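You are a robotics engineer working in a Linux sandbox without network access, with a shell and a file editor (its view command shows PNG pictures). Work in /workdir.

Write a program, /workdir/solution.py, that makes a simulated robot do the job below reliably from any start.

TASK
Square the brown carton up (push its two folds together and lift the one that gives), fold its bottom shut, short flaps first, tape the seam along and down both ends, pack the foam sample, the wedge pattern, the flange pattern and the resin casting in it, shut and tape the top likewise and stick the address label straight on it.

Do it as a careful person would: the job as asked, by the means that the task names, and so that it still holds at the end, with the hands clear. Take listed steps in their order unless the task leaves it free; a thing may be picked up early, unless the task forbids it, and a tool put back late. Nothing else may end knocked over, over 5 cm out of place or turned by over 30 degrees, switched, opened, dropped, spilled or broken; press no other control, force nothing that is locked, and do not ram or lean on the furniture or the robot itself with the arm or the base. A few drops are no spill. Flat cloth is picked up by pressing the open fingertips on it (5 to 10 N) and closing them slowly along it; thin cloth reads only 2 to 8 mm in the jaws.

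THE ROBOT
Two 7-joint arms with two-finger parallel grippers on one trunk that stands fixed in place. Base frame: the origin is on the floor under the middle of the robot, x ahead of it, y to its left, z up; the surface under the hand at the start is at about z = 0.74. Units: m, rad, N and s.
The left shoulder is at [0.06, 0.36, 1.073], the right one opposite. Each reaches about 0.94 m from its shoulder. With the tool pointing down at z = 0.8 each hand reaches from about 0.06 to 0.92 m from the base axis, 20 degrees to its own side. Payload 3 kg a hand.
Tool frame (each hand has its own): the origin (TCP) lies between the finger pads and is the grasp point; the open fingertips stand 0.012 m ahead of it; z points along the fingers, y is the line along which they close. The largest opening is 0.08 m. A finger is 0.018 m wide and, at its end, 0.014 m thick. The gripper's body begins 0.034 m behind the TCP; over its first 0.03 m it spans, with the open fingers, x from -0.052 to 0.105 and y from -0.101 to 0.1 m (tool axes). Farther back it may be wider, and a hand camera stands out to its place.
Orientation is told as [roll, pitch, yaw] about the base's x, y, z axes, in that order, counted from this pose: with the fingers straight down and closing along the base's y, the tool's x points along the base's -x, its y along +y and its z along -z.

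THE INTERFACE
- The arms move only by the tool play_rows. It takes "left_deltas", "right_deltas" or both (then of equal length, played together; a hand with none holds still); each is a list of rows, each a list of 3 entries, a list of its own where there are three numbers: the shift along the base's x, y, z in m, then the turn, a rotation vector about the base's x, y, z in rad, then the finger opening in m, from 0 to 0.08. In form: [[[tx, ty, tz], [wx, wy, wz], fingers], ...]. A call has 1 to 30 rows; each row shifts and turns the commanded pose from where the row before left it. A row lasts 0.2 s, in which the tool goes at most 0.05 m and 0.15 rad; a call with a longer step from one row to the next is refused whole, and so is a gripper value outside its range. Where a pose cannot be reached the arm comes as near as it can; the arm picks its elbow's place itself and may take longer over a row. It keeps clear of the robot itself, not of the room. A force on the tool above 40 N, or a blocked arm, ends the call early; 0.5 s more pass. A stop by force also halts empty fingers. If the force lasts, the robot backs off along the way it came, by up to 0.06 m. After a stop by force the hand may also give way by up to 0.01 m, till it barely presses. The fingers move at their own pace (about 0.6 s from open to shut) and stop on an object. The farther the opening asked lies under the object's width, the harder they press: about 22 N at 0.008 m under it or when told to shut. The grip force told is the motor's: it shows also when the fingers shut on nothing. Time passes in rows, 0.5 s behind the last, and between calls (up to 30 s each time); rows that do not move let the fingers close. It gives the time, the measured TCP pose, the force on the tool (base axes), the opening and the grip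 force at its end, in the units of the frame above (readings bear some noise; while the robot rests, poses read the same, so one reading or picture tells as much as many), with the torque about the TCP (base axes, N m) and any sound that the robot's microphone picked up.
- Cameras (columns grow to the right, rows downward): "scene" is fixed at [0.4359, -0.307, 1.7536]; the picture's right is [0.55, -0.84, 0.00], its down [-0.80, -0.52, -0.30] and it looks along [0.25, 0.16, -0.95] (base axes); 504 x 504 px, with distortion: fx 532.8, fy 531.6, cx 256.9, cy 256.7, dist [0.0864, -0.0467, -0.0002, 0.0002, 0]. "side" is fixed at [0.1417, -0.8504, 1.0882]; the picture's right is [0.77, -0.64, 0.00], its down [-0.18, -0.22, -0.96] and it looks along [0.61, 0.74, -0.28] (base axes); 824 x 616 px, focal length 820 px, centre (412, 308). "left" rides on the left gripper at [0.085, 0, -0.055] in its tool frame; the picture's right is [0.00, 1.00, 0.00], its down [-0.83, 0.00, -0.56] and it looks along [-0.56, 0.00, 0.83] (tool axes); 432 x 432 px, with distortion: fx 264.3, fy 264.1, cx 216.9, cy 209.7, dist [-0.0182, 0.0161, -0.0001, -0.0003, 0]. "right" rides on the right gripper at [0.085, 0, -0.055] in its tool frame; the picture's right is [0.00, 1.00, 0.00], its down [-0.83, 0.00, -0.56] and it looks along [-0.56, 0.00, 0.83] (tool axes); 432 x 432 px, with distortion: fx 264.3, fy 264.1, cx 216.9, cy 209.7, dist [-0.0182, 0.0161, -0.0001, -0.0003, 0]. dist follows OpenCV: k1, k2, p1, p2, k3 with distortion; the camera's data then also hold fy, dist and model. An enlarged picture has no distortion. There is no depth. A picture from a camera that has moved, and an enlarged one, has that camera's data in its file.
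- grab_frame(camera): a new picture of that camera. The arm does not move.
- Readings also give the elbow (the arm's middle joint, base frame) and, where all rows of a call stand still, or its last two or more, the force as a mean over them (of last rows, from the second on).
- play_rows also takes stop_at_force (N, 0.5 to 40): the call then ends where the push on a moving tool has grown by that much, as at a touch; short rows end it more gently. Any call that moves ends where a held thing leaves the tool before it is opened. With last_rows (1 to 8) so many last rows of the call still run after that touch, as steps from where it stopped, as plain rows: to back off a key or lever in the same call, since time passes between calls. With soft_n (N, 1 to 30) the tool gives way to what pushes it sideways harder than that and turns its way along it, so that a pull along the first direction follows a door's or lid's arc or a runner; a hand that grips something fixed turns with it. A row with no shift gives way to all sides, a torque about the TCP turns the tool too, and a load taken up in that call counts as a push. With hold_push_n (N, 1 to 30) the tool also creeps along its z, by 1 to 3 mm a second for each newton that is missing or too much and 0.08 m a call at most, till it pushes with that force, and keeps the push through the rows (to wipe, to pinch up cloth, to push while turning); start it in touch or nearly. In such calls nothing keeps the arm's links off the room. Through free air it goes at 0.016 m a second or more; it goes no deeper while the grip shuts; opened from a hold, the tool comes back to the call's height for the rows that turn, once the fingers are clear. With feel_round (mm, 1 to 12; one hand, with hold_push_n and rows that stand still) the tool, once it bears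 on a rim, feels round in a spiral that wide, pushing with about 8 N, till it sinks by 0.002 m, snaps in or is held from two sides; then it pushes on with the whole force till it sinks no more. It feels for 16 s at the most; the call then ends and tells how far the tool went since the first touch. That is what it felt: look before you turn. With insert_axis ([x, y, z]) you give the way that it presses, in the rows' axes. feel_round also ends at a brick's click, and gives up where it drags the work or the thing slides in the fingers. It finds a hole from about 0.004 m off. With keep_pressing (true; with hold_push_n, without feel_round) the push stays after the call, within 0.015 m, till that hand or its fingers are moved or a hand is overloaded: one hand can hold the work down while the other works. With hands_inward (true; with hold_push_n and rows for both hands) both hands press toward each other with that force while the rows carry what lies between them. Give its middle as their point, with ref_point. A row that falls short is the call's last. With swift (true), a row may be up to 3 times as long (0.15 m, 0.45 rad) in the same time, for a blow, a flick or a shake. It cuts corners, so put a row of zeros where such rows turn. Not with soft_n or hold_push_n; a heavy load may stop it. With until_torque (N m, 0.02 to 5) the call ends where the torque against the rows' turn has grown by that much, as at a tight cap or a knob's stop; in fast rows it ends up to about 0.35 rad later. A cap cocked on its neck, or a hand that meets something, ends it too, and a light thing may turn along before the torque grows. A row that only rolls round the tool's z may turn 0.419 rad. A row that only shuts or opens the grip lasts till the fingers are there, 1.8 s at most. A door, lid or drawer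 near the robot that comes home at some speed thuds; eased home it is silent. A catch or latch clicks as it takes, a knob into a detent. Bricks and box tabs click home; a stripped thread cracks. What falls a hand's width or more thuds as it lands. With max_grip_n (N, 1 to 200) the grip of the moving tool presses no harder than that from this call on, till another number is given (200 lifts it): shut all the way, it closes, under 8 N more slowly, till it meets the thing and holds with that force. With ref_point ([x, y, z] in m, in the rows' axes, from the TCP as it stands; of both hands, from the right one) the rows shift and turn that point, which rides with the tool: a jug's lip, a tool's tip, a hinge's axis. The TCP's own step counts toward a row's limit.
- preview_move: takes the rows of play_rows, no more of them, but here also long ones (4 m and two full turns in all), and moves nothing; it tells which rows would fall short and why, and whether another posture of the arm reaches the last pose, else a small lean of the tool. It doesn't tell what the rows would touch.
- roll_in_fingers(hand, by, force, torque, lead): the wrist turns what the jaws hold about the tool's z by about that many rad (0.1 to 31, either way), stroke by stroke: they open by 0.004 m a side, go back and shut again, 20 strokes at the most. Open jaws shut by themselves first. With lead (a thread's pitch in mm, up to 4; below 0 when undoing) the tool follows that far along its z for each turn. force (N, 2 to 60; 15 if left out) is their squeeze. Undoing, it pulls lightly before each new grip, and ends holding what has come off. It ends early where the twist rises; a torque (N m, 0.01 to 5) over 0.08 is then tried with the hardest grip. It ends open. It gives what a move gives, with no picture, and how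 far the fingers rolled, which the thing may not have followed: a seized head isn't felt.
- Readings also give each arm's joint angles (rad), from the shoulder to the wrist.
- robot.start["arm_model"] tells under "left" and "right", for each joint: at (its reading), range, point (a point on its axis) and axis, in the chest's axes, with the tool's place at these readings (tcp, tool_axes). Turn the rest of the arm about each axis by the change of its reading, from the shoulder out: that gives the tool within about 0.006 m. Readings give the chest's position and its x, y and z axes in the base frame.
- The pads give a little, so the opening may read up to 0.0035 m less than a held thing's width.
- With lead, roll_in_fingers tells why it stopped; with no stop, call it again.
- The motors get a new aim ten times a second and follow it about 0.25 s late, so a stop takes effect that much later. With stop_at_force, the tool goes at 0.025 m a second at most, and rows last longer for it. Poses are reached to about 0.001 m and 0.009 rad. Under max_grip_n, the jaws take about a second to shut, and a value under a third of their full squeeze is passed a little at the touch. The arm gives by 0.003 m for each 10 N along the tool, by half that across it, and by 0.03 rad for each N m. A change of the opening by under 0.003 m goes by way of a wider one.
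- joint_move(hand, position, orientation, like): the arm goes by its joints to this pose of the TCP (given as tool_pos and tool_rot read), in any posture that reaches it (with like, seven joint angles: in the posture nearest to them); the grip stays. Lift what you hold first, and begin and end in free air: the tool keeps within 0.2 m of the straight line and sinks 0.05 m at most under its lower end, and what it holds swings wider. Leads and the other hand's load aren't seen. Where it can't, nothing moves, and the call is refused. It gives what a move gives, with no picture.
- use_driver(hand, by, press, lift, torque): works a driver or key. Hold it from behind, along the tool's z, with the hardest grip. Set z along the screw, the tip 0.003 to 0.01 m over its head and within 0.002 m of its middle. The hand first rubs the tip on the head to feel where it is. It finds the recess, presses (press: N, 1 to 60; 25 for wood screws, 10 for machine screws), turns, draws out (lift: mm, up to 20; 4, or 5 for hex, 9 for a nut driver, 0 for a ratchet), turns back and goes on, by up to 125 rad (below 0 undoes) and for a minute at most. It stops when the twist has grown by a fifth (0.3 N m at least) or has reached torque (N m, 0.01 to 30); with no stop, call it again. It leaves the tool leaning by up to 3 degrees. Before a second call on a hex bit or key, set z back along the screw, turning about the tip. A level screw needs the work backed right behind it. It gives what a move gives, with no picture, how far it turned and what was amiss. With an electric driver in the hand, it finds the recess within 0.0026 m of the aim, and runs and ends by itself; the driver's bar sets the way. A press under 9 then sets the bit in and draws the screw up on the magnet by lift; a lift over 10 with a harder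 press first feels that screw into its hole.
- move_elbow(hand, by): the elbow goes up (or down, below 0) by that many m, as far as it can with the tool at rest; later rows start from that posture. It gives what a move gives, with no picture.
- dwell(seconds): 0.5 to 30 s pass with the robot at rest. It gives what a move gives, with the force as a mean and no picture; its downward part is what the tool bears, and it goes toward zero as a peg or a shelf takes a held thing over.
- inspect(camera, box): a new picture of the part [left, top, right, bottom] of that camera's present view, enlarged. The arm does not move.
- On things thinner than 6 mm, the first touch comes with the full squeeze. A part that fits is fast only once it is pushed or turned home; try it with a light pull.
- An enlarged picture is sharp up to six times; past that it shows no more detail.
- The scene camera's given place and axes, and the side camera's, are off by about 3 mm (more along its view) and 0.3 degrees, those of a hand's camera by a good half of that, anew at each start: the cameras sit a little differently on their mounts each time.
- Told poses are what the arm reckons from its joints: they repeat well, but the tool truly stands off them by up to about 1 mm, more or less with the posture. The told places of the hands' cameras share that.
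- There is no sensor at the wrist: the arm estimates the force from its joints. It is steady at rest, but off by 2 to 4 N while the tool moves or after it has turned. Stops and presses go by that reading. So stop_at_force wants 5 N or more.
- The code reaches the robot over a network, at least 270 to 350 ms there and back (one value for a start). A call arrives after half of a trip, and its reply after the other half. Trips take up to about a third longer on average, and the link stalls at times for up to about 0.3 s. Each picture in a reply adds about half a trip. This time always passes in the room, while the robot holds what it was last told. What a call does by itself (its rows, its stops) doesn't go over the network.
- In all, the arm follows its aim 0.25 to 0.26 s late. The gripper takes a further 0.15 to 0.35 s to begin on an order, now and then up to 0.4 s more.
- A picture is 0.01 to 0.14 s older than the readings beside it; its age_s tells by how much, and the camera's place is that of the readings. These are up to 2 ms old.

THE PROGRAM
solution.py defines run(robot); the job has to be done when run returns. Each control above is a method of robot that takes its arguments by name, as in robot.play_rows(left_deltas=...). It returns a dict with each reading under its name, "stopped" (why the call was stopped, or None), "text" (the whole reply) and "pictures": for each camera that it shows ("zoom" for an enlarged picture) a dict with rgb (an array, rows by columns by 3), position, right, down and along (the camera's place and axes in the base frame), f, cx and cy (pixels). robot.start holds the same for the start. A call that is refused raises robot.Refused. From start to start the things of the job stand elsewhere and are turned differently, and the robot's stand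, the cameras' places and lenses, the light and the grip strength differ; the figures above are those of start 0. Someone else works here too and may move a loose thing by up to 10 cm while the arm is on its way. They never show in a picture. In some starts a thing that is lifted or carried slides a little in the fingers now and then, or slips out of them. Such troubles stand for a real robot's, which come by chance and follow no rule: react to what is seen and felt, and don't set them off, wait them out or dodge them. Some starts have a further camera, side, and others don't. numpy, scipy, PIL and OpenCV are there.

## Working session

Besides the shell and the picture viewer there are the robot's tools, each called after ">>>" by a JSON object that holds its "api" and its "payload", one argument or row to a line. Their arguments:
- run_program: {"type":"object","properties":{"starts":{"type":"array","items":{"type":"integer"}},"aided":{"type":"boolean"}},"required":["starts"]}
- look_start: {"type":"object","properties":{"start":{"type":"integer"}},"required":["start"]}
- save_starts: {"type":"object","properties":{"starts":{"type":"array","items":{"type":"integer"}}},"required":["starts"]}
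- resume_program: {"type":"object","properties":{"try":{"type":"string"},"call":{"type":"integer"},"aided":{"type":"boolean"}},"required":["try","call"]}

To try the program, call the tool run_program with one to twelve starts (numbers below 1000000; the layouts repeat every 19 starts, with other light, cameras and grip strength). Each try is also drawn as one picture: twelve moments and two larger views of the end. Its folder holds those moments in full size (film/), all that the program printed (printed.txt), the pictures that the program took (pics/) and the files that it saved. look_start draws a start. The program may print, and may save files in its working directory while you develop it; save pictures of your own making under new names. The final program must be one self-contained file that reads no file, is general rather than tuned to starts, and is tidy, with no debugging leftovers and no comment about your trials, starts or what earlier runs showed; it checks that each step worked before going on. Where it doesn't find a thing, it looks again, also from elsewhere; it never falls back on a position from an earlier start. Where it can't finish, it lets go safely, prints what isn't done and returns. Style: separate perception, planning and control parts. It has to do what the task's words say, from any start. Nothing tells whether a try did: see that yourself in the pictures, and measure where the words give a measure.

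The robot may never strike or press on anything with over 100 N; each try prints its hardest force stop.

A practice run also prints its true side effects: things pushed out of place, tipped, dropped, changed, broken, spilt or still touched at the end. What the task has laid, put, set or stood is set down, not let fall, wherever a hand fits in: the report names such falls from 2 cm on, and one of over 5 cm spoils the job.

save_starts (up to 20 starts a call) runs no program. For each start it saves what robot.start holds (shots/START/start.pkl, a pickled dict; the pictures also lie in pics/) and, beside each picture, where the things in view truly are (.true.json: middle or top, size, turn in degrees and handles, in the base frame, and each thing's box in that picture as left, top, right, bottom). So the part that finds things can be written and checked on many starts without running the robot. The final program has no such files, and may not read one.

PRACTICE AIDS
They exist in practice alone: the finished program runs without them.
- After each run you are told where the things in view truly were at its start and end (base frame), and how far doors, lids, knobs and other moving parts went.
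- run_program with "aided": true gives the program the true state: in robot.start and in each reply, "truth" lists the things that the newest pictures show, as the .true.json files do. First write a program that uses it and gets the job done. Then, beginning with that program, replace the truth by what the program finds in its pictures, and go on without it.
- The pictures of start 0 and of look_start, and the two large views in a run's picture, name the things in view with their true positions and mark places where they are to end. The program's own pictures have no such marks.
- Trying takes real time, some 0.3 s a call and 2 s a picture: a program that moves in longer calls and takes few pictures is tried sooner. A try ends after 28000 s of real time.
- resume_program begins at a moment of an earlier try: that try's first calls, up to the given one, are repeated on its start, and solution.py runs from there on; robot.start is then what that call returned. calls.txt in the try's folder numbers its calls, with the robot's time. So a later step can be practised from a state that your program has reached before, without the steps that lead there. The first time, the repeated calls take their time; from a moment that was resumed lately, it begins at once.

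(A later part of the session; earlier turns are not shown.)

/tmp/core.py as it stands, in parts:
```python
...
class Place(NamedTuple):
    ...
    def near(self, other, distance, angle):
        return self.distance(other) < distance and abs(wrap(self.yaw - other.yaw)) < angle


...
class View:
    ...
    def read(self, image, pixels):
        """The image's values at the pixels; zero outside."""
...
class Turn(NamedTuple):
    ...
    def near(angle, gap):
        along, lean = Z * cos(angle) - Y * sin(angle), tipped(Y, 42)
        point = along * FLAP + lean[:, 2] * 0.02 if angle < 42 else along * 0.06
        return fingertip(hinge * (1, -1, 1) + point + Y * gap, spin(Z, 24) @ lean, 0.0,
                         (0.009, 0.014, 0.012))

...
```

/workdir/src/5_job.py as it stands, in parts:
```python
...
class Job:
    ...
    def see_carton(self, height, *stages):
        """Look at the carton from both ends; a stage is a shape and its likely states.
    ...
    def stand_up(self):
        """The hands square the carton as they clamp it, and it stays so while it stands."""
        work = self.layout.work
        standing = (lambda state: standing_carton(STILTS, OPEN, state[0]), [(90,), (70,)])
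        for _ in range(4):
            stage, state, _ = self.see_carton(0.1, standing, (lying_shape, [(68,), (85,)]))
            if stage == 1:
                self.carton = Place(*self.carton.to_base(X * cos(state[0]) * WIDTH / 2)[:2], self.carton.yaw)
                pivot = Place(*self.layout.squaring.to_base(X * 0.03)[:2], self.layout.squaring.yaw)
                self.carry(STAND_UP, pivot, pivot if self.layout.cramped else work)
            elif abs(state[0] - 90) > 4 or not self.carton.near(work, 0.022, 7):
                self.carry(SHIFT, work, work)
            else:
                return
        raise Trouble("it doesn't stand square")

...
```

```bash
cd /workdir && cat build.sh && wc -l src/*.py && ls runs | tail -15 && cat runs/066_start103/log.txt | head -120
```

```text
#!/bin/bash
# build.sh [dev [extra.py]]
cd /workdir
cat src/1_geometry.py src/2_perception.py src/2b_finders.py src/3_planning.py src/3b_layout.py src/4_control.py src/5_job.py > /tmp/core.py
if [ "$1" = dev ]; then cat /tmp/core.py dev/hook.py $2 > solution.py; elif [ "$1" = final ]; then cp /tmp/core.py solution.py; fi
python3 -m py_compile /tmp/core.py solution.py
   354 src/1_geometry.py
   233 src/2_perception.py
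   285 src/2b_finders.py
   530 src/3_planning.py
   306 src/3b_layout.py
   174 src/4_control.py
   680 src/5_job.py
  2562 total
063_start81
064_start81
065_start81
066_start100
066_start101
066_start102
066_start103
066_start104
066_start105
066_start106
066_start95
066_start96
066_start97
066_start98
066_start99
[0 0] STEP 0 find the things
[1 3]   survey/glances/look_over_table/travel 8  l464,120,1168 F0,0,-0 w80 q0.3,-0.1,0.1,1.9,0.1,1.6,0.5 g0 r463,-440,1168 F-1,2,0 w80 q0.0,-0.3,-0.2,2.1,-0.1,1.6,-0.1 g0
[2 3] CAMERA_SHIFT -6,9,-6 cpu0.0
[3 3] CAMERA_SHIFT -13,-6,6 cpu0.0
[4 7]   survey/glances/look_over_table/travel 6  l662,120,1168 F1,0,-1 w80 q0.3,0.5,0.1,1.0,0.1,1.8,0.4 g0 r662,-440,1168 F-0,-1,0 w80 q-0.0,0.4,-0.1,1.3,0.0,1.8,-0.2 g0
[6 7] FIND_FLAT_CARTON 734,-179,-102.6 - 0.98 cpu1.5
[6 7] FIND_GUN 696,-662,16.1 - side 1 1.88 cpu2.3
[6 7] FIND_LABEL 892,88,-22.0 - cpu0.8
[6 7] FIND_ITEM foam 744,280,-153.9 - 0.95 cpu0.2
[6 7] FIND_ITEM wedge 736,-2,146.4 - 0.97 cpu0.2
[6 7] FIND_ITEM flange 633,93,-2.8 - 1.0 cpu0.0
[6 7] FIND_ITEM resin 737,110,-134.0 - 0.95 cpu0.2
[6 7] FIND_TABLE 511,398 991,-314,-0.0 cpu0.4
[6 7] PLAN_LAYOUT 611,-240,-92.0 606,-210,-97.0 606,-120,-107.3 False cpu0.5
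[6 7] STEP 1 make room for the carton
[6 7] PLAN_DRAG 611,-240,-92.0 cpu0.1
[6 7] PLAN_PARKING 621,140,0.0 cpu0.1
[7 25]   make_room/park/pick 22  l634,92,835 F-5,3,2 w57 q0.1,0.6,0.4,1.9,-0.3,0.7,-2.0 g0
[8 25] FIND_ITEM flange 636,93,-0.3 - 1.0 cpu0.0
[9 29]   make_room/park/pick 11  l636,93,771 F-5,3,5 w32 q0.1,0.8,0.3,1.8,-0.4,0.6,-1.9 g44
[10 32]   make_room/park/pick 5  l637,93,880 F-5,4,1 w32 q0.1,0.5,0.4,1.9,-0.3,0.8,-2.0 g44
[11 34]   make_room/park/put_down 7  l622,140,795 F-6,3,3 w32 q0.0,0.6,0.3,2.0,-0.4,0.6,-2.0 g44
[12 36]   make_room/park/put_down/feel 1  l622,140,771 F1,-1,-1 w32 q0.1,0.7,0.3,2.0,-0.4,0.5,-2.0 g44 STOP stopped in row 1 (left hand): the force on the tool changed by as much as was asked; the commanded pose now lies on the row's line, as far along as the tool got
[13 39]   make_room/park/put_down 8  l621,140,880 F-1,-0,-2 w57 q-0.0,0.5,0.4,2.0,-0.3,0.7,-2.1 g0
[13 39] PLAN_PARKING 601,240,180.0 cpu0.9
[14 44]   make_room/park/pick 10  l746,-8,830 F-1,-0,-1 w66 q0.2,1.1,0.5,1.0,-0.5,1.1,-3.0 g0
[15 44] FIND_ITEM wedge 736,-2,145.5 - 0.99 cpu0.0
[16 48]   make_room/park/pick 11  l746,-9,765 F2,-0,-1 w41 q0.2,1.3,0.5,0.9,-0.5,1.1,-3.1 g45
[17 50]   make_room/park/pick 5  l746,-9,875 F1,-0,-2 w41 q0.2,1.1,0.5,1.0,-0.5,1.2,-3.1 g44
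[18 53]   make_room/park/put_down 13  l613,240,790 F-1,-1,-2 w41 q-0.2,0.6,0.4,2.1,-0.5,0.5,-2.6 g44
[19 55]   make_room/park/put_down/feel 1  l612,240,765 F2,1,-0 w41 q-0.2,0.6,0.4,2.1,-0.5,0.5,-2.6 g44 STOP stopped in row 1 (left hand): the force on the tool changed by as much as was asked; the commanded pose now lies on the row's line, as far along as the tool got
[20 58]   make_room/park/put_down 8  l614,240,874 F2,-1,-1 w66 q-0.3,0.4,0.5,2.1,-0.3,0.7,-2.7 g0
[20 58] STEP 2 square the carton up
[21 63]   square_up/see_lying_carton/see_carton/travel 16  l653,-5,1071 F4,-0,-0 w80 q0.2,0.4,0.4,1.5,-0.1,1.1,-0.5 g0 r587,-300,1071 F1,0,2 w80 q0.1,-0.1,-0.0,2.2,0.1,0.9,-0.6 g0
[23 63] SEE square_up/see_lying_carton 734,-178,-102.7 stage 0 [3.] score 1.00 cpu0.3
[23 63] PLAN_DRAG 611,-240,-92.0 cpu0.2
[24 68]   square_up 9  l678,-111,890 F3,-1,-1 w0 q0.4,0.9,0.4,1.2,-0.3,1.0,-0.6 g31 r754,-401,894 F0,1,2 w0 q-0.1,0.7,0.0,1.6,0.1,1.0,-2.0 g31
[27 76]   square_up 29  l544,-184,858 F4,-1,0 w0 q0.6,0.8,0.3,1.5,-0.3,0.8,-0.1 g31 r672,-455,863 F-1,0,2 w0 q-0.2,0.5,0.1,1.9,0.1,0.8,-2.2 g30
[28 79]   square_up/see_lying_carton/see_carton/travel 11  l499,-85,1070 F4,-1,-2 w80 q0.4,0.2,0.4,1.9,-0.1,1.0,-0.1 g0 r487,-388,1070 F1,-1,1 w80 q-0.2,-0.4,0.1,2.5,0.2,1.0,-1.1 g0
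[30 79] SEE square_up/see_lying_carton 613,-240,-91.5 stage 0 [2.] score 1.00 cpu0.2
[31 82]   square_up 7  l616,-109,885 F4,0,-1 w50 q0.4,0.8,0.4,1.5,-0.2,0.9,-0.8 g0 r606,-515,894 F-0,-1,-2 w18 q-0.4,0.3,0.0,2.1,0.3,0.8,-0.6 g0
[34 90]   square_up 30  l616,-117,755 F2,4,-2 w50 q0.2,1.1,0.5,1.6,-0.2,0.4,-1.0 g0 r608,-436,888 F-0,-5,2 w19 q-0.3,0.3,0.1,2.2,0.4,0.7,-0.4 g1
[35 97]   square_up 30  l619,19,896 F2,1,-1 w50 q-0.2,0.6,0.8,2.0,-0.1,0.5,-1.1 g0 r610,-346,916 F-0,-0,6 w18 q-0.2,0.2,0.1,2.2,0.4,0.7,-0.3 g0
[36 101]   square_up 10  l619,19,896 F2,1,-1 w50 q-0.2,0.6,0.8,2.0,-0.1,0.5,-1.1 g0 r607,-444,932 F1,-1,0 w18 q-0.3,0.2,0.1,2.1,0.3,0.8,-0.4 g0
[37 104]   square_up/see_lying_carton/see_carton/travel 9  l497,-85,1071 F6,-1,-2 w80 q0.1,0.2,0.8,1.9,-0.2,1.0,-0.0 g0 r490,-388,1070 F-0,0,1 w80 q-0.2,-0.4,0.1,2.5,0.1,1.0,-1.1 g0
[39 104] SEE square_up/see_lying_carton 612,-233,-91.4 stage 0 [63.] score 0.98 cpu0.2
[39 104] STEP 3 stand the carton bottom up
[40 107]   stand_up/see_carton/travel 3  l496,-79,1130 F4,-2,-1 w80 q0.1,0.2,0.8,1.8,-0.1,1.1,-0.1 g0 r490,-382,1131 F0,-1,1 w80 q-0.1,-0.4,0.1,2.4,0.1,1.1,-1.0 g0
[42 107] SEE stand_up 612,-233,-91.4 stage 1 [63.] score 0.97 cpu0.2
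[43 115]   stand_up/carry 30  l606,-141,869 F1,10,1 w50 q-0.0,1.1,0.8,1.9,-0.3,-0.4,-1.4 g0 r595,-398,869 F-1,-9,2 w50 q0.3,0.5,-0.6,2.3,1.6,1.2,-3.4 g1
[44 122]   stand_up/carry 30  l672,46,962 F3,4,-9 w50 q-0.2,1.2,1.0,1.0,0.1,1.7,-1.0 g0 r565,-294,962 F2,0,0 w50 q0.5,0.4,-0.7,2.1,1.1,1.7,-1.7 g0
[45 124]   stand_up/carry 2  l675,56,1022 F2,3,-8 w50 q-0.2,1.2,1.0,0.9,0.1,1.8,-1.0 g0 r563,-304,1022 F2,1,0 w50 q0.5,0.3,-0.7,2.1,1.0,1.7,-1.6 g0
[46 127]   stand_up/see_carton/travel 9  l541,60,1132 F4,-0,-2 w80 q-0.7,-0.1,1.2,2.0,0.2,1.1,-0.8 g0 r448,-230,1132 F-0,-0,2 w80 q0.4,-0.5,-0.1,2.5,-0.0,1.1,-0.3 g0
[47 130] JM stand_up/see_carton/travel/reposture left 538,60,1131 [ 0.3 -0.   0.2  2.   0.1  1.1 -0.7] None
[49 130] SEE stand_up 601,-119,-106.1 stage 0 [86.] score 0.97 cpu0.2
[50 138]   stand_up/carry 30  l645,3,869 F3,10,-2 w50 q0.2,0.7,0.2,1.7,0.9,0.9,-2.1 g1 r569,-242,870 F-2,-8,2 w50 q2.0,-0.7,-1.9,2.4,0.7,0.2,-2.1 g0
[51 141]   stand_up/carry 10  l662,60,1010 F1,4,-2 w50 q0.1,0.5,0.2,1.7,0.9,1.2,-2.0 g0 r549,-301,1010 F1,-0,1 w50 q1.3,-0.4,-1.3,2.5,0.7,0.7,-1.9 g0
[52 144]   stand_up/see_carton/travel 9  l538,60,1131 F4,-1,0 w80 q0.3,-0.0,0.2,2.0,0.1,1.1,-0.7 g0 r447,-230,1131 F0,-0,1 w80 q0.4,-0.5,-0.1,2.5,0.0,1.1,-0.3 g0
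[54 144] SEE stand_up 606,-120,-105.8 stage 0 [86.] score 0.95 cpu0.2
[55 152]   stand_up/carry 30  l646,3,870 F3,11,-0 w50 q0.2,0.7,0.2,1.7,0.9,0.9,-2.2 g0 r570,-243,870 F-2,-10,2 w50 q2.1,-0.6,-2.0,2.4,0.9,0.3,-2.2 g0
[56 155]   stand_up/carry 10  l663,60,1009 F1,2,-4 w50 q0.1,0.5,0.2,1.7,0.8,1.2,-2.0 g0 r551,-299,1010 F2,-1,2 w50 q1.2,-0.3,-1.2,2.5,0.9,0.8,-2.0 g0
[57 158]   stand_up/see_carton/travel 9  l539,60,1132 F4,-0,1 w80 q0.3,-0.0,0.3,2.0,0.1,1.1,-0.7 g0 r448,-230,1132 F-1,-0,1 w80 q0.3,-0.5,-0.0,2.5,0.0,1.1,-0.3 g0
[59 158] SEE stand_up 606,-120,-105.6 stage 0 [85.] score 0.96 cpu0.2
[60 166]   stand_up/carry 30  l646,4,870 F3,12,-0 w50 q0.2,0.7,0.3,1.7,0.9,0.9,-2.1 g0 r569,-242,870 F-2,-10,4 w50 q1.0,0.5,-1.0,2.4,1.7,1.1,-2.5 g0
[61 168]   stand_up/carry 10  l663,61,1010 F1,2,-4 w50 q0.1,0.5,0.2,1.7,0.8,1.2,-2.0 g0 r551,-300,1009 F1,-1,2 w50 q1.1,-0.2,-1.2,2.5,0.9,0.8,-2.0 g0
[61 168] TROUBLE it doesn't stand square
[64 171]   let_go/back_off 4  l668,76,1034 F1,2,-2 w50 q0.0,0.5,0.2,1.6,0.8,1.2,-2.0 g0
[65 173]   let_go/back_off 4  r545,-316,1034 F1,1,2 w50 q1.0,-0.3,-1.1,2.5,0.8,0.8,-1.9 g0
[66 176]   let_go/back_off 12  l668,76,1094 F1,3,-3 w50 q0.0,0.4,0.2,1.6,0.8,1.3,-1.9 g0
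[67 179]   let_go/back_off 12  r546,-316,1095 F1,-1,1 w50 q0.9,-0.4,-0.9,2.4,0.7,0.9,-1.8 g0
[68 182]   stand_up/see_carton/travel 9  l538,61,1130 F3,0,-1 w80 q0.2,-0.0,0.3,2.0,0.1,1.1,-0.7 g0 r448,-230,1131 F2,-1,1 w80 q0.3,-0.5,0.0,2.5,0.0,1.1,-0.3 g0
[70 182] SEE stand_up 605,-119,-105.5 stage 0 [86.] score 0.96 cpu0.2
[71 190]   stand_up/carry 30  l646,3,870 F4,14,-3 w50 q0.1,0.7,0.3,1.7,0.9,0.9,-2.1 g0 r568,-242,870 F-2,-9,6 w50 q0.9,0.4,-0.9,2.4,1.7,1.1,-2.5 g0
[72 193]   stand_up/carry 10  l662,60,1010 F0,2,-3 w50 q0.1,0.5,0.2,1.7,0.8,1.2,-2.0 g0 r550,-300,1010 F0,-1,2 w50 q1.0,-0.2,-1.1,2.5,1.0,0.8,-2.1 g0
[73 197]   stand_up/see_carton/travel 9  l538,59,1131 F4,-1,-1 w80 q0.3,-0.0,0.3,2.0,0.1,1.1,-0.7 g0 r447,-229,1131 F0,-0,1 w80 q0.3,-0.5,0.0,2.5,0.0,1.1,-0.3 g0
[75 197] SEE stand_up 606,-120,-105.7 stage 0 [85.] score 0.97 cpu0.2
[76 205]   stand_up/carry 30  l646,3,870 F1,10,0 w50 q0.1,0.7,0.3,1.7,0.9,0.9,-2.1 g0 r570,-243,869 F-1,-8,4 w50 q0.9,0.4,-0.9,2.4,1.7,1.1,-2.5 g0
[77 208]   stand_up/carry 10  l663,61,1010 F0,2,-3 w50 q0.0,0.5,0.3,1.7,0.8,1.2,-2.0 g0 r550,-301,1010 F0,-0,1 w50 q1.0,-0.2,-1.1,2.5,1.0,0.9,-2.1 g0
[78 211]   stand_up/see_carton/travel 9  l539,61,1131 F3,1,-0 w80 q0.2,-0.0,0.3,2.0,0.1,1.1,-0.7 g0 r448,-230,1131 F0,-1,2 w80 q0.3,-0.5,0.0,2.5,0.0,1.1,-0.3 g0
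[80 211] SEE stand_up 606,-119,-105.7 stage 0 [86.] score 0.95 cpu0.2
[81 219]   stand_up/carry 30  l646,3,870 F4,12,-2 w50 q0.1,0.7,0.3,1.7,0.9,0.9,-2.1 g0 r570,-243,870 F-2,-9,2 w50 q0.9,0.4,-0.9,2.4,1.6,1.1,-2.5 g1
[82 222]   stand_up/carry 10  l663,60,1009 F0,2,-4 w50 q0.0,0.5,0.3,1.7,0.8,1.2,-2.0 g0 r551,-300,1010 F1,0,2 w50 q1.0,-0.2,-1.1,2.5,1.0,0.8,-2.1 g0
[83 224]   stand_up/see_carton/travel 9  l539,59,1132 F4,1,-1 w80 q0.2,-0.0,0.3,2.0,0.1,1.1,-0.7 g0 r448,-230,1131 F-1,-0,1 w80 q0.3,-0.5,0.0,2.5,0.0,1.1,-0.3 g0
[85 224] SEE stand_up 606,-119,-106.0 stage 0 [86.] score 0.96 cpu0.2
[86 232]   stand_up/carry 30  l646,3,870 F3,10,-1 w50 q0.1,0.7,0.3,1.7,0.9,0.9,-2.1 g0 r570,-243,870 F-1,-8,3 w50 q0.9,0.4,-0.9,2.4,1.6,1.1,-2.5 g0
[87 235]   stand_up/carry 10  l663,60,1010 F0,2,-4 w50 q0.0,0.5,0.3,1.7,0.8,1.2,-2.0 g0 r550,-300,1011 F1,-2,2 w50 q1.0,-0.2,-1.0,2.5,1.0,0.9,-2.1 g0
[87 235] TROUBLE it doesn't stand square
[90 238]   let_go/back_off 4  l668,77,1035 F0,3,-5 w50 q0.0,0.5,0.3,1.6,0.8,1.2,-2.0 g0
[91 239]   let_go/back_off 4  r546,-317,1034 F1,-0,2 w50 q0.9,-0.3,-1.0,2.5,0.9,0.9,-2.0 g0
[92 243]   let_go/back_off 12  l667,76,1094 F-0,2,-4 w50 q-0.0,0.4,0.3,1.6,0.8,1.3,-1.9 g0
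[93 246]   let_go/back_off 12  r546,-316,1095 F0,-0,1 w50 q0.8,-0.4,-0.9,2.4,0.7,0.9,-1.8 g0
[94 249]   stand_up/see_carton/travel 9  l538,61,1131 F4,-1,-0 w80 q0.2,-0.0,0.3,2.0,0.1,1.1,-0.7 g0 r448,-231,1132 F-1,-0,0 w80 q0.3,-0.5,0.0,2.5,0.1,1.1,-0.3 g0
[96 249] SEE stand_up 606,-119,-105.7 stage 0 [86.] score 0.96 cpu0.2
[97 257]   stand_up/carry 30  l646,3,870 F4,10,-2 w50 q0.1,0.7,0.3,1.7,0.8,0.9,-2.1 g0 r570,-244,869 F-3,-8,4 w50 q0.9,0.4,-0.8,2.4,1.6,1.1,-2.5 g0
[98 260]   stand_up/carry 10  l663,60,1010 F1,3,-3 w50 q-0.0,0.5,0.3,1.7,0.8,1.2,-2.0 g0 r551,-300,1010 F0,-0,2 w50 q0.9,-0.2,-1.0,2.5,1.0,0.9,-2.1 g0
[99 262]   stand_up/see_carton/travel 9  l539,60,1131 F4,0,-1 w80 q0.2,-0.0,0.4,2.0,0.1,1.1,-0.7 g0 r449,-231,1131 F1,-0,0 w80 q0.3,-0.5,0.0,2.5,0.0,1.1,-0.3 g0
[101 262] SEE stand_up 606,-120,-105.5 stage 0 [86.] score 0.96 cpu0.2
[102 270]   stand_up/carry 30  l646,4,869 F3,10,-2 w50 q0.1,0.7,0.4,1.7,0.8,0.9,-2.1 g0 r569,-242,870 F-2,-9,6 w50 q0.9,0.4,-0.8,2.4,1.6,1.1,-2.5 g0
[103 274]   stand_up/carry 10  l662,60,1009 F-0,3,-3 w50 q-0.0,0.5,0.3,1.7,0.8,1.2,-2.0 g0 r551,-300,1010 F0,-1,2 w50 q0.9,-0.2,-1.0,2.5,1.0,0.9,-2.1 g0
[104 276]   stand_up/see_carton/travel 9  l538,60,1130 F4,-1,-0 w80 q0.2,-0.0,0.4,2.0,0.1,1.1,-0.7 g0 r448,-230,1131 F-1,0,1 w80 q0.3,-0.5,0.0,2.5,0.1,1.1,-0.3 g0
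[106 276] SEE stand_up 606,-119,-106.0 stage 0 [86.] score 0.97 cpu0.2
[106 276] STEP 4 fold the bottom shut
[107 279]   fold_flaps/see_flaps/see_carton/travel 2  l534,59,1181 F4,-1,-2 w80 q0.2,-0.1,0.4,1.9,0.1,1.3,-0.7 g0 r450,-232,1180 F-0,-0,0 w80 q0.3,-0.5,0.0,2.3,0.1,1.2,-0.4 g0
[109 279] SEE fold_flaps/see_flaps 607,-119,-106.9 stage 0 [-1.  1. -1.  1.] score 0.83 cpu0.3
[110 287]   fold_flaps 30  l599,-40,915 F2,-7,-2 w0 q0.3,0.5,0.3,1.8,0.6,0.8,-0.2 g32 r556,-180,916 F1,4,4 w0 q0.4,0.1,-0.1,2.4,1.1,0.5,-0.4 g32
[111 290]   fold_flaps 13  l626,45,1074 F5,-0,-7 w0 q0.1,0.3,0.3,1.8,0.7,1.1,-0.2 g32 r531,-264,1074 F1,-0,1 w0 q0.2,-0.3,-0.2,2.5,0.8,0.9,-0.2 g32
[112 294]   fold_flaps/see_flaps/see_carton/travel 9  l539,61,1179 F4,-0,1 w80 q0.2,-0.1,0.4,1.9,0.1,1.2,-0.7 g0 r449,-229,1181 F0,1,0 w80 q0.3,-0.5,0.0,2.3,0.0,1.2,-0.3 g0
[114 294] SEE fold_flaps/see_flaps 606,-122,-106.3 stage 0 [71. 71. -0.  1.] score 0.91 cpu0.3
[115 294] PREVIEW every row is in reach
[116 302]   fold_flaps 30  l648,-136,918 F2,0,6 w80 q0.4,0.9,0.5,1.1,-0.4,1.2,-2.5 g0 r514,-96,985 F-3,-2,2 w40 q-0.9,-0.9,1.6,2.6,-0.2,0.0,1.4 g0
[117 309]   fold_flaps 30  l702,-152,992 F1,-1,3 w0 q0.4,0.9,0.5,1.0,-0.5,1.0,-2.5 g34 r529,-100,981 F-0,-2,1 w40 q-1.0,-0.9,1.6,2.6,-0.2,-0.0,1.4 g0
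[118 316]   fold_flaps 30  l671,-142,1049 F1,0,1 w0 q0.4,0.8,0.5,1.0,-0.4,1.2,-2.6 g34 r491,-88,901 F-1,-1,1 w50 q-1.0,-1.0,1.8,2.6,-0.1,-0.1,1.5 g0
[119 319]   fold_flaps 5  l671,-142,1049 F1,1,0 w0 q0.4,0.8,0.5,1.0,-0.4,1.2,-2.6 g34 r420,-203,1019 F0,0,1 w50 q-0.0,-0.6,0.6,2.9,-0.1,0.4,0.9 g0
[120 324]   fold_flaps/see_flaps/see_carton/travel 17  l532,55,1181 F3,0,-1 w80 q0.2,-0.1,0.3,1.9,0.1,1.2,-0.7 g0 r448,-235,1181 F0,0,1 w80 q0.4,-0.6,-0.0,2.4,0.0,1.2,-0.3 g0
[122 324] SEE fold_flaps/see_flaps 604,-124,-108.3 stage 0 [88. 89. 42. 40.] score 0.92 cpu0.3
[122 324] STEP 5 tape the bottom
[123 326]   tape/taped/see_shut_carton/see_carton/travel 2  l540,57,1181 F2,-0,-1 w80 q0.2,-0.0,0.3,1.8,0.1,1.3,-0.7 g0 r444,-230,1180 F0,-1,1 w80 q0.4,-0.6,-0.0,2.4,0.0,1.2,-0.3 g0
[125 326] SEE tape/taped/see_shut_carton 604,-124,-108.3 stage 1 [] score 0.92 cpu0.1
[125 326] TAPE_COVER [0. 0. 0.] cpu0.0
[126 330]   tape/take_gun/ready_gun/see_gun/travel 9  r517,-561,1187 F-1,1,0 w80 q0.0,-0.0,-0.4,1.8,-0.1,1.7,-0.4 g0
```

```bash
cd /workdir && grep -h "SEE stand_up" runs/0[56]*/log.txt | grep "stage 0" | sed 's/.*stage 0 \[\(.*\)\] score.*/\1/' | sort -n | uniq -c; python3 - <<'E'
import re
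p='src/5_job.py'
s=open(p).read()
a='''        for _ in range(4):
            stage, state, _ = self.see_carton(0.1, standing, (lying_shape, [(68,), (85,)]))'''
b='''        for attempt in range(4):
            stage, state, _ = self.see_carton(0.1, standing, (lying_shape, [(68,), (85,)]))'''
assert a in s
s=s.replace(a,b)
a="elif abs(state[0] - 90) > 4 or not self.carton.near(work, 0.022, 7):"
b="elif abs(state[0] - 90) > 3 + 2 * attempt or not self.carton.near(work, 0.022, 7):"
assert a in s
s=s.replace(a,b)
open(p,'w').write(s)
E
./build.sh final; cat src/5_job.py | sed -n 1,340p
```

```text
      3 85.
     18 86.
     43 87.
     38 88.
      2 89.


# ======================================================================
# The job
# ======================================================================

ATTEMPTS = 6
WHOLE_TABLE = (0.3, 1.0, -0.62, 0.36)
GUN_AREA = (0.3, 1.0, -0.95, 0.0)
LABEL_AREA = (0.5, 1.05, -0.3, 0.35)
SHORT_FOLDED, ALL_FOLDED = (68, 68, 0, 0), (88, 88, 45, 45)
FLARED = (0, 0, -31, -24)
SPRUNG_BACK = (110, 110, 58, 58)  # loose flaps stay no farther in than this
LIGHT_GRIP, FULL_GRIP = 12, 200  # in newtons; in the light one the tape gun can swing


class Job:
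    """The steps.  Each begins by looking at how things stand, so that it can be tried again."""

    def __init__(self, robot):
        self.arms = Arms(robot)
        self.white, self.mount = {}, {}   # each camera's colour of the table, and its shift
        self.table = self.layout = self.carton = self.label = self.gun = self.gun_home = None
        self.items = {}              # name: shape and place of what is still on the table
        self.carried = None          # hand and pose at which the item in it was taken
        self.stowed = set()          # items that have been carried to the carton
        self.handle = None           # the gun's handle as seen when it was taken
        self.has_label = False
        self.lift = 0.11             # at which items are carried

    def steps(self):
        packing = [(f"pack the {stowing.name}", lambda stowing=stowing: self.pack(stowing))
                   for stowing in PACKING]
        return [("find the things", self.survey),
                ("make room for the carton", self.make_room),
                ("square the carton up", self.square_up),
                ("stand the carton bottom up", self.stand_up),
                ("fold the bottom shut", lambda: self.fold_flaps(STILTS)),
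                ("tape the bottom", lambda: self.tape(STILTS)),
                ("turn the carton upright", self.turn_upright),
                ("open the top wide", self.flare),
                *packing,
                ("fold the top shut", lambda: self.fold_flaps(SHUT)),
                ("tape the top", lambda: self.tape(SHUT)),
                ("stick the label on", self.stick_label),
                ("press the label down", self.press_label)]

    def run(self):
        steps = self.steps()
        while steps and self.attempt(*steps[0]):
            steps.pop(0)
        print("Not done: " + "; ".join(name for name, _ in steps) if steps else "All done.")

    def attempt(self, name, step):
        for _ in range(ATTEMPTS):
            try:
                step()
                return True
            except (Trouble, self.arms.robot.Refused) as trouble:
                print(f"Could not {name}: {trouble}")
                self.let_go()
        return False

    def let_go(self):
        """Take the hands clear and put down what they hold."""
        for failures in range(3):
            try:
                self.arms.back_off()
                if self.handle is not None and self.arms.holds("right"):
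                    self.arms.travel((survey_poses(0.55)[0], None))
                    if failures:
                        self.arms.reposture("right", GUN_LEVEL.up(0.15))
                    self.return_gun()
                if self.carried and self.arms.holds(self.carried[0]):
                    self.put_down(*self.carried)
                break
            except (Trouble, self.arms.robot.Refused) as trouble:
                print(f"Could not let go as planned: {trouble}")
        if not self.arms.holds("right"):
            self.handle = None
        self.carried = None

    def let_fingers_open(self):
        """Free the right hand from something that rests on the table."""
        self.arms.move("right", self.arms.aim["right"].jaws(0.06).slow(4))
        self.arms.back_off()

    # ---- Looking ----

    def look(self, *hands):
        views = []
        for hand in hands or HANDS:
            view = View(self.arms.picture(hand), self.white.get(hand))
            if self.mount.get(hand) is None and self.arms.opening(hand) > 0.078:
                self.mount[hand] = camera_shift(view)
            if self.mount.get(hand) is not None:
                view.position += self.mount[hand] @ view.axes
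            for other in HANDS:
                parts = hand_parts(self.arms.opening(other))[:4 if other == hand else None]
                view.hide([self.arms.pose(other).carry(part) for part in parts])
            self.white[hand] = view.white
            self.arms.trim(hand)
            views.append(view)
        return views

    def look_over_table(self, *direction):
        views = []
        for x in (0.56, 0.76):
            self.arms.travel(survey_poses(x, *direction))
            views += self.look()
        return views

    def glances(self, near=None):
        """One set of views after another, each from elsewhere, as glare or a hand may hide a thing."""
        if near:
            x, y = np.clip(near.x, 0.5, 0.64), np.clip(near.y, 0.0, 0.25)
            self.arms.travel((looking(vec(x, y, TABLE), -10, 75, 0.42).jaws(0.08), None))
            yield self.look("left")
        for direction in ((72, 0), (58, 22), (64, -12)):
            yield self.look_over_table(*direction)

    def survey(self):
        self.white, self.mount = {}, {}
        finders = {"carton": functools.partial(find_flat_carton, area=(*WHOLE_TABLE[:3], 0.1)),
                   "tape gun": functools.partial(find_gun, area=GUN_AREA),
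                   "label": functools.partial(find_label, area=LABEL_AREA)}
        finders.update({name: functools.partial(find_item, item=item, area=WHOLE_TABLE) for name, item in ITEMS.items()})
        things, views = {}, None
        for seen in self.glances():
            views = views or seen
            things = {name: things.get(name) or find(seen) for name, find in finders.items()}
            if all(things.values()):
                break
        else:
            raise Trouble("can't see the " + ", ".join(name for name in things if not things[name]))
        self.carton, self.label = things["carton"].place, things["label"]
        self.gun = self.gun_home = things["tape gun"].place
        self.items = {name: (item, things[name].place) for name, item in ITEMS.items()}
        self.table = find_table(views, placed(lying_carton(2))(self.carton)
                                + placed(GUN_PARTS)(self.gun)
                                + [place.to_base(part) for item, place in self.items.values()
                                   for part in item.parts])
        self.layout = plan_layout(self.table, self.fixtures())

    def fixtures(self):
        return (board_boxes(self.table) + [Box.about(self.label, [part]) for part in (FEEDER, LABEL + Z * FEEDER_HEIGHT)]
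                + [Box.about(self.gun, [part]) for part in GUN_PARTS])

    def obstacles(self, but=None):
        return self.fixtures() + [Box.about(place, item.parts)
                                  for name, (item, place) in self.items.items() if name != but]

    def see_carton(self, height, *stages):
        """Look at the carton from both ends; a stage is a shape and its likely states.

        Gives the index of the stage that fits best, its state and the views.
        """
        for area in (None, around(self.carton, 0.16)):
            poses = carton_view_poses(self.carton, height)
            poses = poses[0].jaws(0.0 if self.has_label else 0.08), poses[1]
            self.arms.travel(raised(poses, 0.05) if area else poses)
            views = self.look()
            yaws = np.arange(-45, 46, 9) + self.carton.yaw
            finds = [locate(views, "card", shape, states, self.carton, area, yaws) for shape, states in stages]
            best = max(filter(None, finds), key=lambda found: found.score, default=None)
            if best and (area or best.score > 0.7):
                self.carton = best.place
                return [found is best for found in finds].index(True), best.state, views
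        raise Trouble("can't make out the carton")

    def follow_carton(self, views, shape, states):
        """Check in passing that the carton is where it was, and allow for a small shift."""
        found = locate(views, "card", shape, states, self.carton, least=0.5)
        if found is None:
            raise Trouble("the carton has been moved")
        if not found.place.near(self.carton, 0.009, 2.5):
            self.carton = found.place

    def see_flaps(self, middle, *states):
        """The folds of the standing carton's upper flaps; it is first brought to the work place if need be."""
        work = self.layout.work
        stages = [(lambda folds: standing_carton(middle, np.minimum(folds, SPRUNG_BACK)), states)]
        if middle == STILTS:
            stages.append(rigid(standing_carton(STILTS, OPEN, 70)))
        for moves_left in (2, 1, 0):
            skewed, flaps, _ = self.see_carton(middle + 0.02, *stages)
            if not skewed and (self.carton.near(work, 0.022, 7) or not moves_left):
                return flaps
            if skewed or middle == STILTS and min(flaps[2:]) <= 25:
                self.carry(SHIFT, work, work)
            elif min(flaps[2:]) <= 25 < max(flaps[2:]):
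                return flaps
            else:
                if not self.arms.try_play(sliding_stroke(self.carton, work, middle, flaps)):
                    self.let_fingers_open()
                self.carton = work
        raise Trouble("the carton doesn't stay square")

    def seek_item(self, name):
        """Look for an item round its last place, and then all over the table."""
        for views in self.glances(self.items[name][1]):
            finds = [(find_item(views, item, area=WHOLE_TABLE), item) for item in ITEMS[name].postures()]
            finds = [(found.score + 0.08 * (item is ITEMS[name]), item, found.place)
                     for found, item in finds if found]
            if finds:
                self.items[name] = max(finds, key=lambda find: find[0])[1:]
                return
        raise Trouble(f"can't see the {name}")

    # ---- Moving items ----

    def pick(self, name, plan):
        """Take an item up with the grasp that plan(item, place) gives; None if it gives none.

        Where it is hidden from close by, a second look from afar has to make sure of its place.
        """
        sure = False
        for _ in range(ATTEMPTS):
            item, place = self.items[name]
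            grasp = plan(item, place)
            if grasp is None:
                return None
            hand, pose = grasp.hand, grasp.pose.at(place)
            self.arms.move(hand, pose.up(self.lift + 0.02), pose.up(0.065))
            found = find_item(self.look(hand), item, place)
            if found and found.place.near(place, 0.015, 15):
                self.items[name], pose = (item, found.place), grasp.pose.at(found.place)
            elif not sure:
                self.arms.move(hand, pose.up(self.lift))
                self.make_way(hand)
                self.seek_item(name)
                sure = self.items[name][0] is item and self.items[name][1].distance(place) < 0.008
                continue
            sure = False
            self.arms.move(hand, pose.up(0.035).slow(2), pose.slow(4), pose.jaws(0.0).slow(5))
            if item.fits(self.arms.opening(hand)):
                self.carried = hand, pose
                self.arms.move(hand, pose.jaws(0.0).up(0.03).slow(3), pose.jaws(0.0).up(self.lift))
                if self.arms.holds(hand):
                    return grasp
            self.carried = None
            self.arms.move(hand, self.arms.aim[hand].jaws(pose.grip).slow(3), pose.up(self.lift))
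        raise Trouble(f"can't get hold of the {name}")

    def make_way(self, hand):
        if hand == "right":
            self.arms.travel((None, survey_poses(0.56)[1]))

    def put_down(self, hand, pose):
        """Lower what the hand holds at this pose until it bears, and let go."""
        held = pose.jaws(0.0)
        self.arms.move(hand, held.up(self.lift), held.up(0.05), held.up(0.025).slow(3))
        self.arms.feel(hand, held.up(-0.001))
        self.carried = None
        self.arms.move(hand, self.arms.aim[hand].jaws(pose.grip).slow(4), pose.up(0.04).slow(2), pose.up(self.lift))
        self.make_way(hand)

    def park(self, name, beside, room=None):
        """Move an item to where it is out of the room and can be packed from, or else a stage nearer."""
        lean = next(stowing.lean for stowing in PACKING if stowing.name == name)
        later = carton_box(self.layout.work)
        boxes = self.obstacles(name) + beside
        spots, rooms = [], []

        def plan(item, place):
            grasp = plan_grasp(item, place, boxes, HANDS, (0, 12, -12, 24, -24, -34), (0, 14, -14), (0, 1, -1))
            rooms.append(grasp.room)
            if grasp.room < -0.002:
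                return None
            spot = plan_parking(item, place, grasp, lean, self.table, boxes, later, room)
            if grasp.hand == "right":
                spot = spot or plan_parking(item, place, grasp, 0, self.table, boxes)
                self.arms.travel((LEFT_ASIDE, None))
            spots.append(spot)
            return spot and grasp

        grasp = self.pick(name, plan)
        if grasp:
            self.put_down(grasp.hand, grasp.held.at(spots[-1]))
            self.items[name] = self.items[name][0], spots[-1]
        elif rooms[-1] < -0.002:
            self.pull(name, boxes)

    def pull(self, name, boxes):
        self.seek_item(name)
        hand, poses = plan_pull(*self.items[name], self.table, boxes)
        if hand == "right":
            self.arms.travel((LEFT_ASIDE, None))
        self.arms.move(hand, *poses)
        self.make_way(hand)
        self.seek_item(name)

    def make_room(self):
        """Move the items that lie where the carton and the hands will be."""
        drag = plan_drag(self.carton, self.layout.squaring, self.fixtures())[1]
        room = underside(self.layout.room, swept(drag[::3]))
        flat = [Box.about(self.carton, lying_carton(2))]
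        leans = {stowing.name: stowing.lean for stowing in PACKING}
        for name in 3 * sorted(self.items, key=lambda name: -self.items[name][1].y):
            item, place = self.items[name]
            boxes = self.fixtures() + carton_box(self.layout.work)
            if (Box.about(place, item.parts).gap(room) < 0.012
                    or plan_grasp(item, place, boxes, ("left",), (leans[name],)).room < 0.003):
                self.park(name, flat, room)

    # ---- The carton ----

    def see_lying_carton(self):
        """The angle to which the lying carton is opened."""
        return self.see_carton(0.04, (lying_shape, [(2,), (20,), (45,), (68,)]))[1][0]

    def still_there(self, angle):
        return shows_carton(self.look(), self.carton, lying_carton(angle))

    def square_up(self):
        goal = self.layout.squaring
        ways = itertools.cycle(((0.0045, 0.0065), (0.006, 0.01), (0.0035, 0.008)))
        for _ in range(9):
            angle = self.see_lying_carton()
            if angle > 55:
                return
            if angle < 35 and not self.carton.near(goal, 0.012, 4):
                end, stroke = plan_drag(self.carton, goal, self.obstacles())
                self.arms.play(stroke[:1])
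                if self.still_there(angle):
                    self.arms.play(stroke[1:])
                    self.carton = end
                continue
            hover, lift, bend = (at(self.carton, stroke) for stroke in
                                 squaring_strokes(angle if angle > 6 else 2, *next(ways)))
            self.arms.play(hover)
            if self.still_there(angle) and not self.arms.try_play(lift + bend):
                self.arms.back_off()
        raise Trouble("it doesn't stay open")

    def carry(self, turn, pivot, end):
        self.arms.play(carrying_stroke(turn, self.carton, pivot, end))
        self.carton = end

    def stand_up(self):
```

```bash
cd /workdir && sed -n 393,680p src/5_job.py; grep -n -i -E "print\(|open\(|debug|trial|start [0-9]|import " solution.py; head -40 solution.py
```

```text
    # ---- Taping ----

    def see_gun(self, boxes):
        """Look at the gun from over its last place, or else seek it all over the table."""
        above = gun_grasp(self.gun).shifted(-0.03 * heading(self.gun.yaw)).up(0.2).jaws(0.08)
        found, sides = None, (1, -1)
        if hand_room("right", above, boxes) > 0.02:
            self.arms.travel((None, above))
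            found = find_gun(self.look("right"), around(self.gun, 0.13), sides)
        for _ in range(3):
            if found is None:
                self.arms.travel((None, looking(vec(0.62, -0.56, TABLE), 0, 72, 0.55).jaws(0.08)))
                views = self.look("right")
                found = find_gun(views, GUN_AREA, sides)
            if found is None:
                views += self.look_over_table()
                found = find_gun(views[1:], GUN_AREA, sides)
            if found:
                return found
            standing = find_gun_on_edge(views, GUN_AREA)
            if standing is None:
                break
            if not self.arms.try_play(alone("right", *plan_gun_tipping(standing.place, standing.state))):
                self.arms.back_off()
        raise Trouble("can't see the tape gun")

    def ready_gun(self):
        """See to it that the gun lies right side up, with room for the hand."""
        boxes = board_boxes(self.table) + carton_box(self.carton, 0.0)
        for _ in range(2 * ATTEMPTS):
            found = self.see_gun(boxes)
            expected, self.gun = found.place.near(self.gun, 0.03, 15), found.place
            room = gun_room if found.state > 0 else hoisting_room
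            if not expected:
                continue
            if room(self.gun, boxes) < 0.006:
                self.gun, poses = plan_gun_shift(self.gun, self.gun_home, boxes, room)
            elif found.state < 0:
                self.gun, poses = plan_gun_flip(self.gun, self.table, boxes)
            else:
                return
            if not self.arms.try_play(alone("right", *poses), max_grip_n=LIGHT_GRIP):
                self.let_fingers_open()
            self.arms.play(alone("right", self.arms.aim["right"]), max_grip_n=FULL_GRIP)
        raise Trouble("can't get at the tape gun")

    def take_gun(self):
        for _ in range(ATTEMPTS):
            self.ready_gun()
            grasp = gun_grasp(self.gun)
            self.arms.move("right", grasp.shifted(-0.02 * heading(self.gun.yaw)).up(0.08).jaws(0.08))
            if handle_at(self.look("right"), self.gun) < 0.3:
                continue
            self.arms.move("right", grasp.up(0.045).slow(2), grasp.slow(5), grasp.jaws(0.0).slow(5))
            if 0.016 < self.arms.opening("right") < 0.028:
                self.handle = handle_seen(self.look("right")[0], self.arms.pose("right"))
                if self.handle is not None:
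                    self.arms.move("right", grasp.jaws(0.0).up(0.03).slow(4), grasp.jaws(0.0).up(0.1).slow(3))
                    if not self.gun.near(self.gun_home, 0.06, 30):
                        self.arms.move("right", grasp.jaws(0.0).up(0.28).slow(7), GUN_LEVEL.up(0.09).slow(12))
                    return
            self.arms.move("right", grasp.slow(3), grasp.up(0.1))
        raise Trouble("can't get hold of the tape gun")

    def gun_slip(self):
        """By how much the gun has turned and sunk in the fingers since it was taken; None if that isn't seen."""
        seen = handle_seen(self.look("right")[0], self.arms.pose("right"), self.handle)
        return None if seen is None else tuple(seen - self.handle)[:2]

    def return_gun(self):
        if self.arms.aim["right"].R[2, 2] > -0.9:
            top = max(self.arms.aim["right"].p[2] - TABLE - 0.22, 2 * SHUT)
            way = gun_way(self.carton, min(top, STILTS + SHUT) + 0.03)
            self.arms.move("right", *way[::-1])
        rest = Pose(self.gun_home.origin, self.gun_home.axes)
        self.arms.move("right", rest.holding(gun_hold()).up(0.1).slow(14))
        slip, deeper = self.gun_slip() or (GUN_SAG / 2, 0.0)
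        rest = rest.holding(gun_hold(slip, 0, deeper))
        self.arms.move("right", rest.up(0.04).slow(3), rest.up(0.015).slow(3))
        self.arms.feel("right", rest.up(-0.001))
        self.gun, self.handle = self.gun_home, None
        self.arms.move("right", self.arms.aim["right"].jaws(0.05).slow(4), rest.up(0.04).slow(2), rest.up(0.2))

    def lay_tape(self, top):
        way = gun_way(self.carton, top)
        self.arms.move("right", way[0].slow(14), *way[1:])
        held = self.gun_slip()
        if held is None:
            raise Trouble("can't see the tape gun in the hand")
        slip, deeper = held
        views = self.look("left")
        seen = gun_seen(views[0], self.arms.pose("right"), slip, deeper)
        along = seen[1] if seen is not None and abs(seen[1]) > 0.005 else 0.0
        if abs(slip) > 21 or deeper > 0.01 or abs(along) > 0.018:
            raise Trouble("the tape gun has slid in the fingers")
        views[0].hide([self.arms.pose("right").carry(gun_hold().carry(part)) for part in GUN_PARTS], margin=6)
        self.follow_carton(views, lambda flaps: standing_carton(top - SHUT, flaps), [ALL_FOLDED, CLOSED])
        place = self.carton
        strokes, harder = (Taping(*(at(place, stroke) for stroke in
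                                    taping_strokes(top, gun_hold(slip, along, deeper), extra)))
                           for extra in (0.0, 0.004))
        try:
            self.arms.play(strokes.hold_flaps)
            self.arms.play(strokes.anchor)
            if "rip" not in self.arms.sounds:
                strokes = harder
                self.arms.play(strokes.anchor)
            self.arms.play(strokes.onto_top)
            self.arms.play(strokes.along_top)
            self.arms.raise_elbow("left")
            self.arms.try_play(self.arms.easiest([strokes.come_back + at(place, stroke) for stroke in holding_strokes(top)]))
            self.arms.play(strokes.down_end)
            self.lift_left_hand(top, strokes.let_carton_go)
            self.arms.play(strokes.cut + strokes.leave)
        except Trouble:
            self.lift_left_hand(top, strokes.let_carton_go)
            self.arms.try_play(alone("right", *gun_escape(place, top, self.arms.aim["right"])) + strokes.leave)
            raise

    def lift_left_hand(self, top, stroke):
        pose = self.arms.aim["left"]
        if self.arms.off_aim("left", stroke[-1][0], 0.05):
            rise = max(TABLE + top + 0.13 - pose.p[2], 0.0)
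            self.arms.try_play(alone("left", pose.up(rise / 6).slow(2), pose.up(rise)) + stroke)

    def see_shut_carton(self, middle):
        """Gives the views; the long flaps may stand up, but their angle is not measured."""
        stages = [rigid(standing_carton(middle, flaps)) for flaps in (CLOSED, ALL_FOLDED)]
        return self.see_carton(middle + 0.02, *stages)[2]

    def bring_shut_carton(self, middle, goal):
        for slides in range(3):
            if self.carton.near(goal, 0.013 + 0.006 * slides, 4 + slides):
                return
            self.arms.play(sliding_stroke(self.carton, goal, middle, CLOSED))
            self.carton = goal
            self.see_shut_carton(middle)
        raise Trouble("the carton doesn't slide into place")

    def taped(self, middle):
        seam, left, right = tape_cover(self.see_shut_carton(middle), self.carton, middle + SHUT)
        return seam > 0.85 and min(left, right) > 0.026

    def tape(self, middle):
        if not self.taped(middle):
            self.bring_shut_carton(middle, plan_taping(self.table, self.obstacles(), self.layout.work, middle + SHUT))
            self.take_gun()
            self.lay_tape(middle + SHUT)
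            self.return_gun()
            if not self.taped(middle):
                raise Trouble("the tape is not on all the way")

    # ---- Packing ----

    def is_packed(self, item):
        """Look down into the carton for the item, and take the carton's place anew."""
        for aside in (0, -10, 7):
            self.arms.travel(inside_view_poses(self.carton, aside))
            views = self.look()
            found = locate(views, "card", lambda flaps: standing_carton(SHUT, flaps), [FLARED], self.carton)
            if found is None:
                self.see_flaps(SHUT, FLARED)
                continue
            self.carton = found.place
            if lies_inside(views[0], self.carton, item):
                return True
        return False

    def pack(self, stowing):
        name, self.lift = stowing.name, 0.21
        if name in self.stowed and self.is_packed(ITEMS[name]):
            del self.items[name]
            return
        self.arms.travel((None, inside_view_poses(self.carton)[1]))

        def plan(item, place):
            boxes = self.obstacles(name) + carton_box(self.carton)
            grasp = plan_grasp(item, place, boxes, ("left",), (stowing.lean,))
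            return grasp if grasp.room > -0.003 else None

        if not self.pick(name, plan):
            self.park(name, carton_box(self.carton))
            raise Trouble("there was no room to take it")
        self.stowed.add(name)
        self.stow(stowing, self.items[name][0])
        if not self.is_packed(ITEMS[name]):
            raise Trouble("it is not in the carton")
        del self.items[name]

    def stow(self, stowing, item):
        """Set the item in the left hand down in the carton, and push it aside for the next."""
        def hand(tilt, lean, height, x=None):
            return inside(tilt, lean, height, x).at(self.carton)

        lean = stowing.lean
        self.arms.move("left", hand(0, lean, 0.25), hand(0, lean, 0.15), hand(0, lean, 0.11).slow(3))
        self.arms.trim("left")
        for tilt in (stowing.tilt, stowing.tilt / 2, 0):
            low = FLOOR + item.hi[2] * cos(tilt) + item.hi[1] * abs(sin(tilt))
            self.arms.move("left", hand(0, lean, low + 0.055).slow(2), hand(tilt, lean, low + 0.042).slow(4))
            self.arms.feel("left", hand(tilt, lean, low))
            if self.arms.pose("left").p[2] < TABLE + low + 0.012 or tilt == 0:
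                break
            self.arms.move("left", hand(tilt, lean, low + 0.045).slow(3))
        self.carried = None
        released = self.arms.aim["left"].jaws(self.arms.opening("left") + 0.011)
        self.arms.move("left", released.slow(4), hand(tilt, lean, max(0.072, released.p[2] - TABLE + 0.02)).slow(3))
        if stowing.push and tilt == stowing.tilt:
            tilt, x, opening = stowing.push
            lean = 5
            self.arms.move("left", hand(tilt, lean, 0.068).jaws(0.0).slow(6), hand(tilt, lean, 0.06))
            self.arms.feel("left", hand(tilt, lean, 0.038))
            if self.arms.pose("left").p[2] < TABLE + 0.046:
                upright = hand(0, lean, 0.038, x)
                self.arms.move("left", upright.slow(5), *[upright.jaws(grip).slow(2) for grip
                                                         in np.arange(0.02, opening + 0.001, 0.02)],
                               upright.jaws(max(opening - 0.03, 0)).slow(2))
        self.arms.move("left", hand(0, lean, 0.095).slow(5), hand(0, lean, 0.25))

    # ---- The label ----

    def face_label(self):
        """Bring the left hand before the label, in a posture from which it reaches the label."""
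        stroke = sum(label_pick_stroke(self.label), [])
        above = stroke[0][0].up(0.08)
        self.arms.move("left", above)
        for like in LABEL_POSTURES:
            if not self.arms.misses(stroke):
                break
            self.arms.reposture("left", above, like)
        self.arms.play(stroke[:1])

    def take_label(self):
        for _ in range(ATTEMPTS):
            self.face_label()
            label = find_label(self.look("left"), around(self.label, 0.12), self.label)
            if label is None:
                self.label = next(filter(None, (find_label(views, LABEL_AREA, self.label)
                                                for views in self.glances())), self.label)
                continue
            moved, self.label = label.distance(self.label) > 0.015, label
            if not moved:
                there, away = label_pick_stroke(label)
                self.arms.play(there)
                self.has_label = True
                self.arms.play(away)
                return
        raise Trouble("can't see the label on its feeder")

    def stick_label(self):
        self.see_shut_carton(SHUT)
        if not self.has_label:
            self.bring_shut_carton(SHUT, plan_labelling(self.table, self.fixtures(), self.label, self.carton))
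            self.take_label()
            self.see_shut_carton(SHUT)
        hold = label_hold()
        watch = looking(self.carton.to_base(LABEL_SPOT + Z * 0.06), self.carton.yaw + 165, 50, 0.32)
        self.arms.play([(label_hover(hold, 0.08).at(self.carton), watch.jaws(0.08))])
        for height in (0.05, 0.03, 0.025):
            self.arms.move("left", label_hover(hold, height).at(self.carton).slow(4))
            views = self.look("right")
            hold = label_seen(views[0], self.arms.pose("left"))
            if hold is None:
                self.has_label = False
                raise Trouble("the label is not in the hand")
            views[0].hide([self.arms.pose("left").carry(hold.carry(LABEL))])
            self.follow_carton(views, *rigid(standing_carton(SHUT, CLOSED)))
        self.has_label = False
        if not self.arms.try_play(at(self.carton, labelling_stroke(hold))):
            self.arms.move("left", self.arms.aim["left"].jaws(0.012).slow(4))
            self.arms.back_off()

    def see_stuck_label(self):
        return find_stuck_label(self.see_shut_carton(SHUT), self.carton, LABEL_SPOT)

    def press_label(self):
        label = self.see_stuck_label()
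        middle = LABEL_SPOT if label is None else vec(*label[:2], LABEL_SPOT[2])
        self.arms.play(at(self.carton, pressing_stroke(middle)))
        label = self.see_stuck_label()
        if label is None:
            raise Trouble("the label doesn't lie flat on the top")
        if abs(label[2]) > 6:
            print(f"The label is {abs(label[2]):.0f} degrees off straight.")


def run(robot):
    Job(robot).run()
8:import functools
9:import itertools
10:import re
11:from typing import NamedTuple, Optional
13:import cv2
14:import numpy as np
15:from scipy.spatial import cKDTree
16:from scipy.spatial.transform import Rotation
1934:        print("Not done: " + "; ".join(name for name, _ in steps) if steps else "All done.")
1942:                print(f"Could not {name}: {trouble}")
1960:                print(f"Could not let go as planned: {trouble}")
1965:    def let_fingers_open(self):
2077:                    self.let_fingers_open()
2317:                self.let_fingers_open()
2558:            print(f"The label is {abs(label[2]):.0f} degrees off straight.")
"""Square up, tape, pack and label a folding carton with two arms.

The parts are geometry, perception, planning, control and the job itself.
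Lengths are in metres and angles in degrees.  The carton's own frame lies on
the table under its middle, with x along the seam to the robot's right and y
away from the robot.
"""
import functools
import itertools
import re
from typing import NamedTuple, Optional

import cv2
import numpy as np
from scipy.spatial import cKDTree
from scipy.spatial.transform import Rotation

# ======================================================================
# Geometry: helpers and the shapes of the things
# ======================================================================

X, Y, Z = np.eye(3)
DOWN = np.diag([-1.0, 1.0, -1.0])
HANDS = ("left", "right")
TABLE = 0.74

CARD = 0.0035                    # thickness of the board
LENGTH, WIDTH, FLAP = 0.22, 0.16, 0.08
END = LENGTH / 2 + CARD          # outside of an end wall
SIDE = WIDTH / 2 + CARD          # outside of a long wall
SHORT_HINGE, LONG_HINGE = 0.044, 0.048   # from the middle of the walls
SHUT = LONG_HINGE + CARD / 2     # outside of a shut end
STILTS = LONG_HINGE + FLAP + 0.001       # the middle, standing on open flaps
FLOOR = 0.008                    # inside floor over the table
FLAT_MIDDLE = 0.08               # middle of the flat carton from its front wall's
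OPEN, CLOSED = (0, 0, 0, 0), (90, 90, 90, 90)   # left, right, near, far flap
LABEL_LENGTH, LABEL_WIDTH, FEEDER_HEIGHT = 0.114, 0.076, 0.075


class Trouble(Exception):
```

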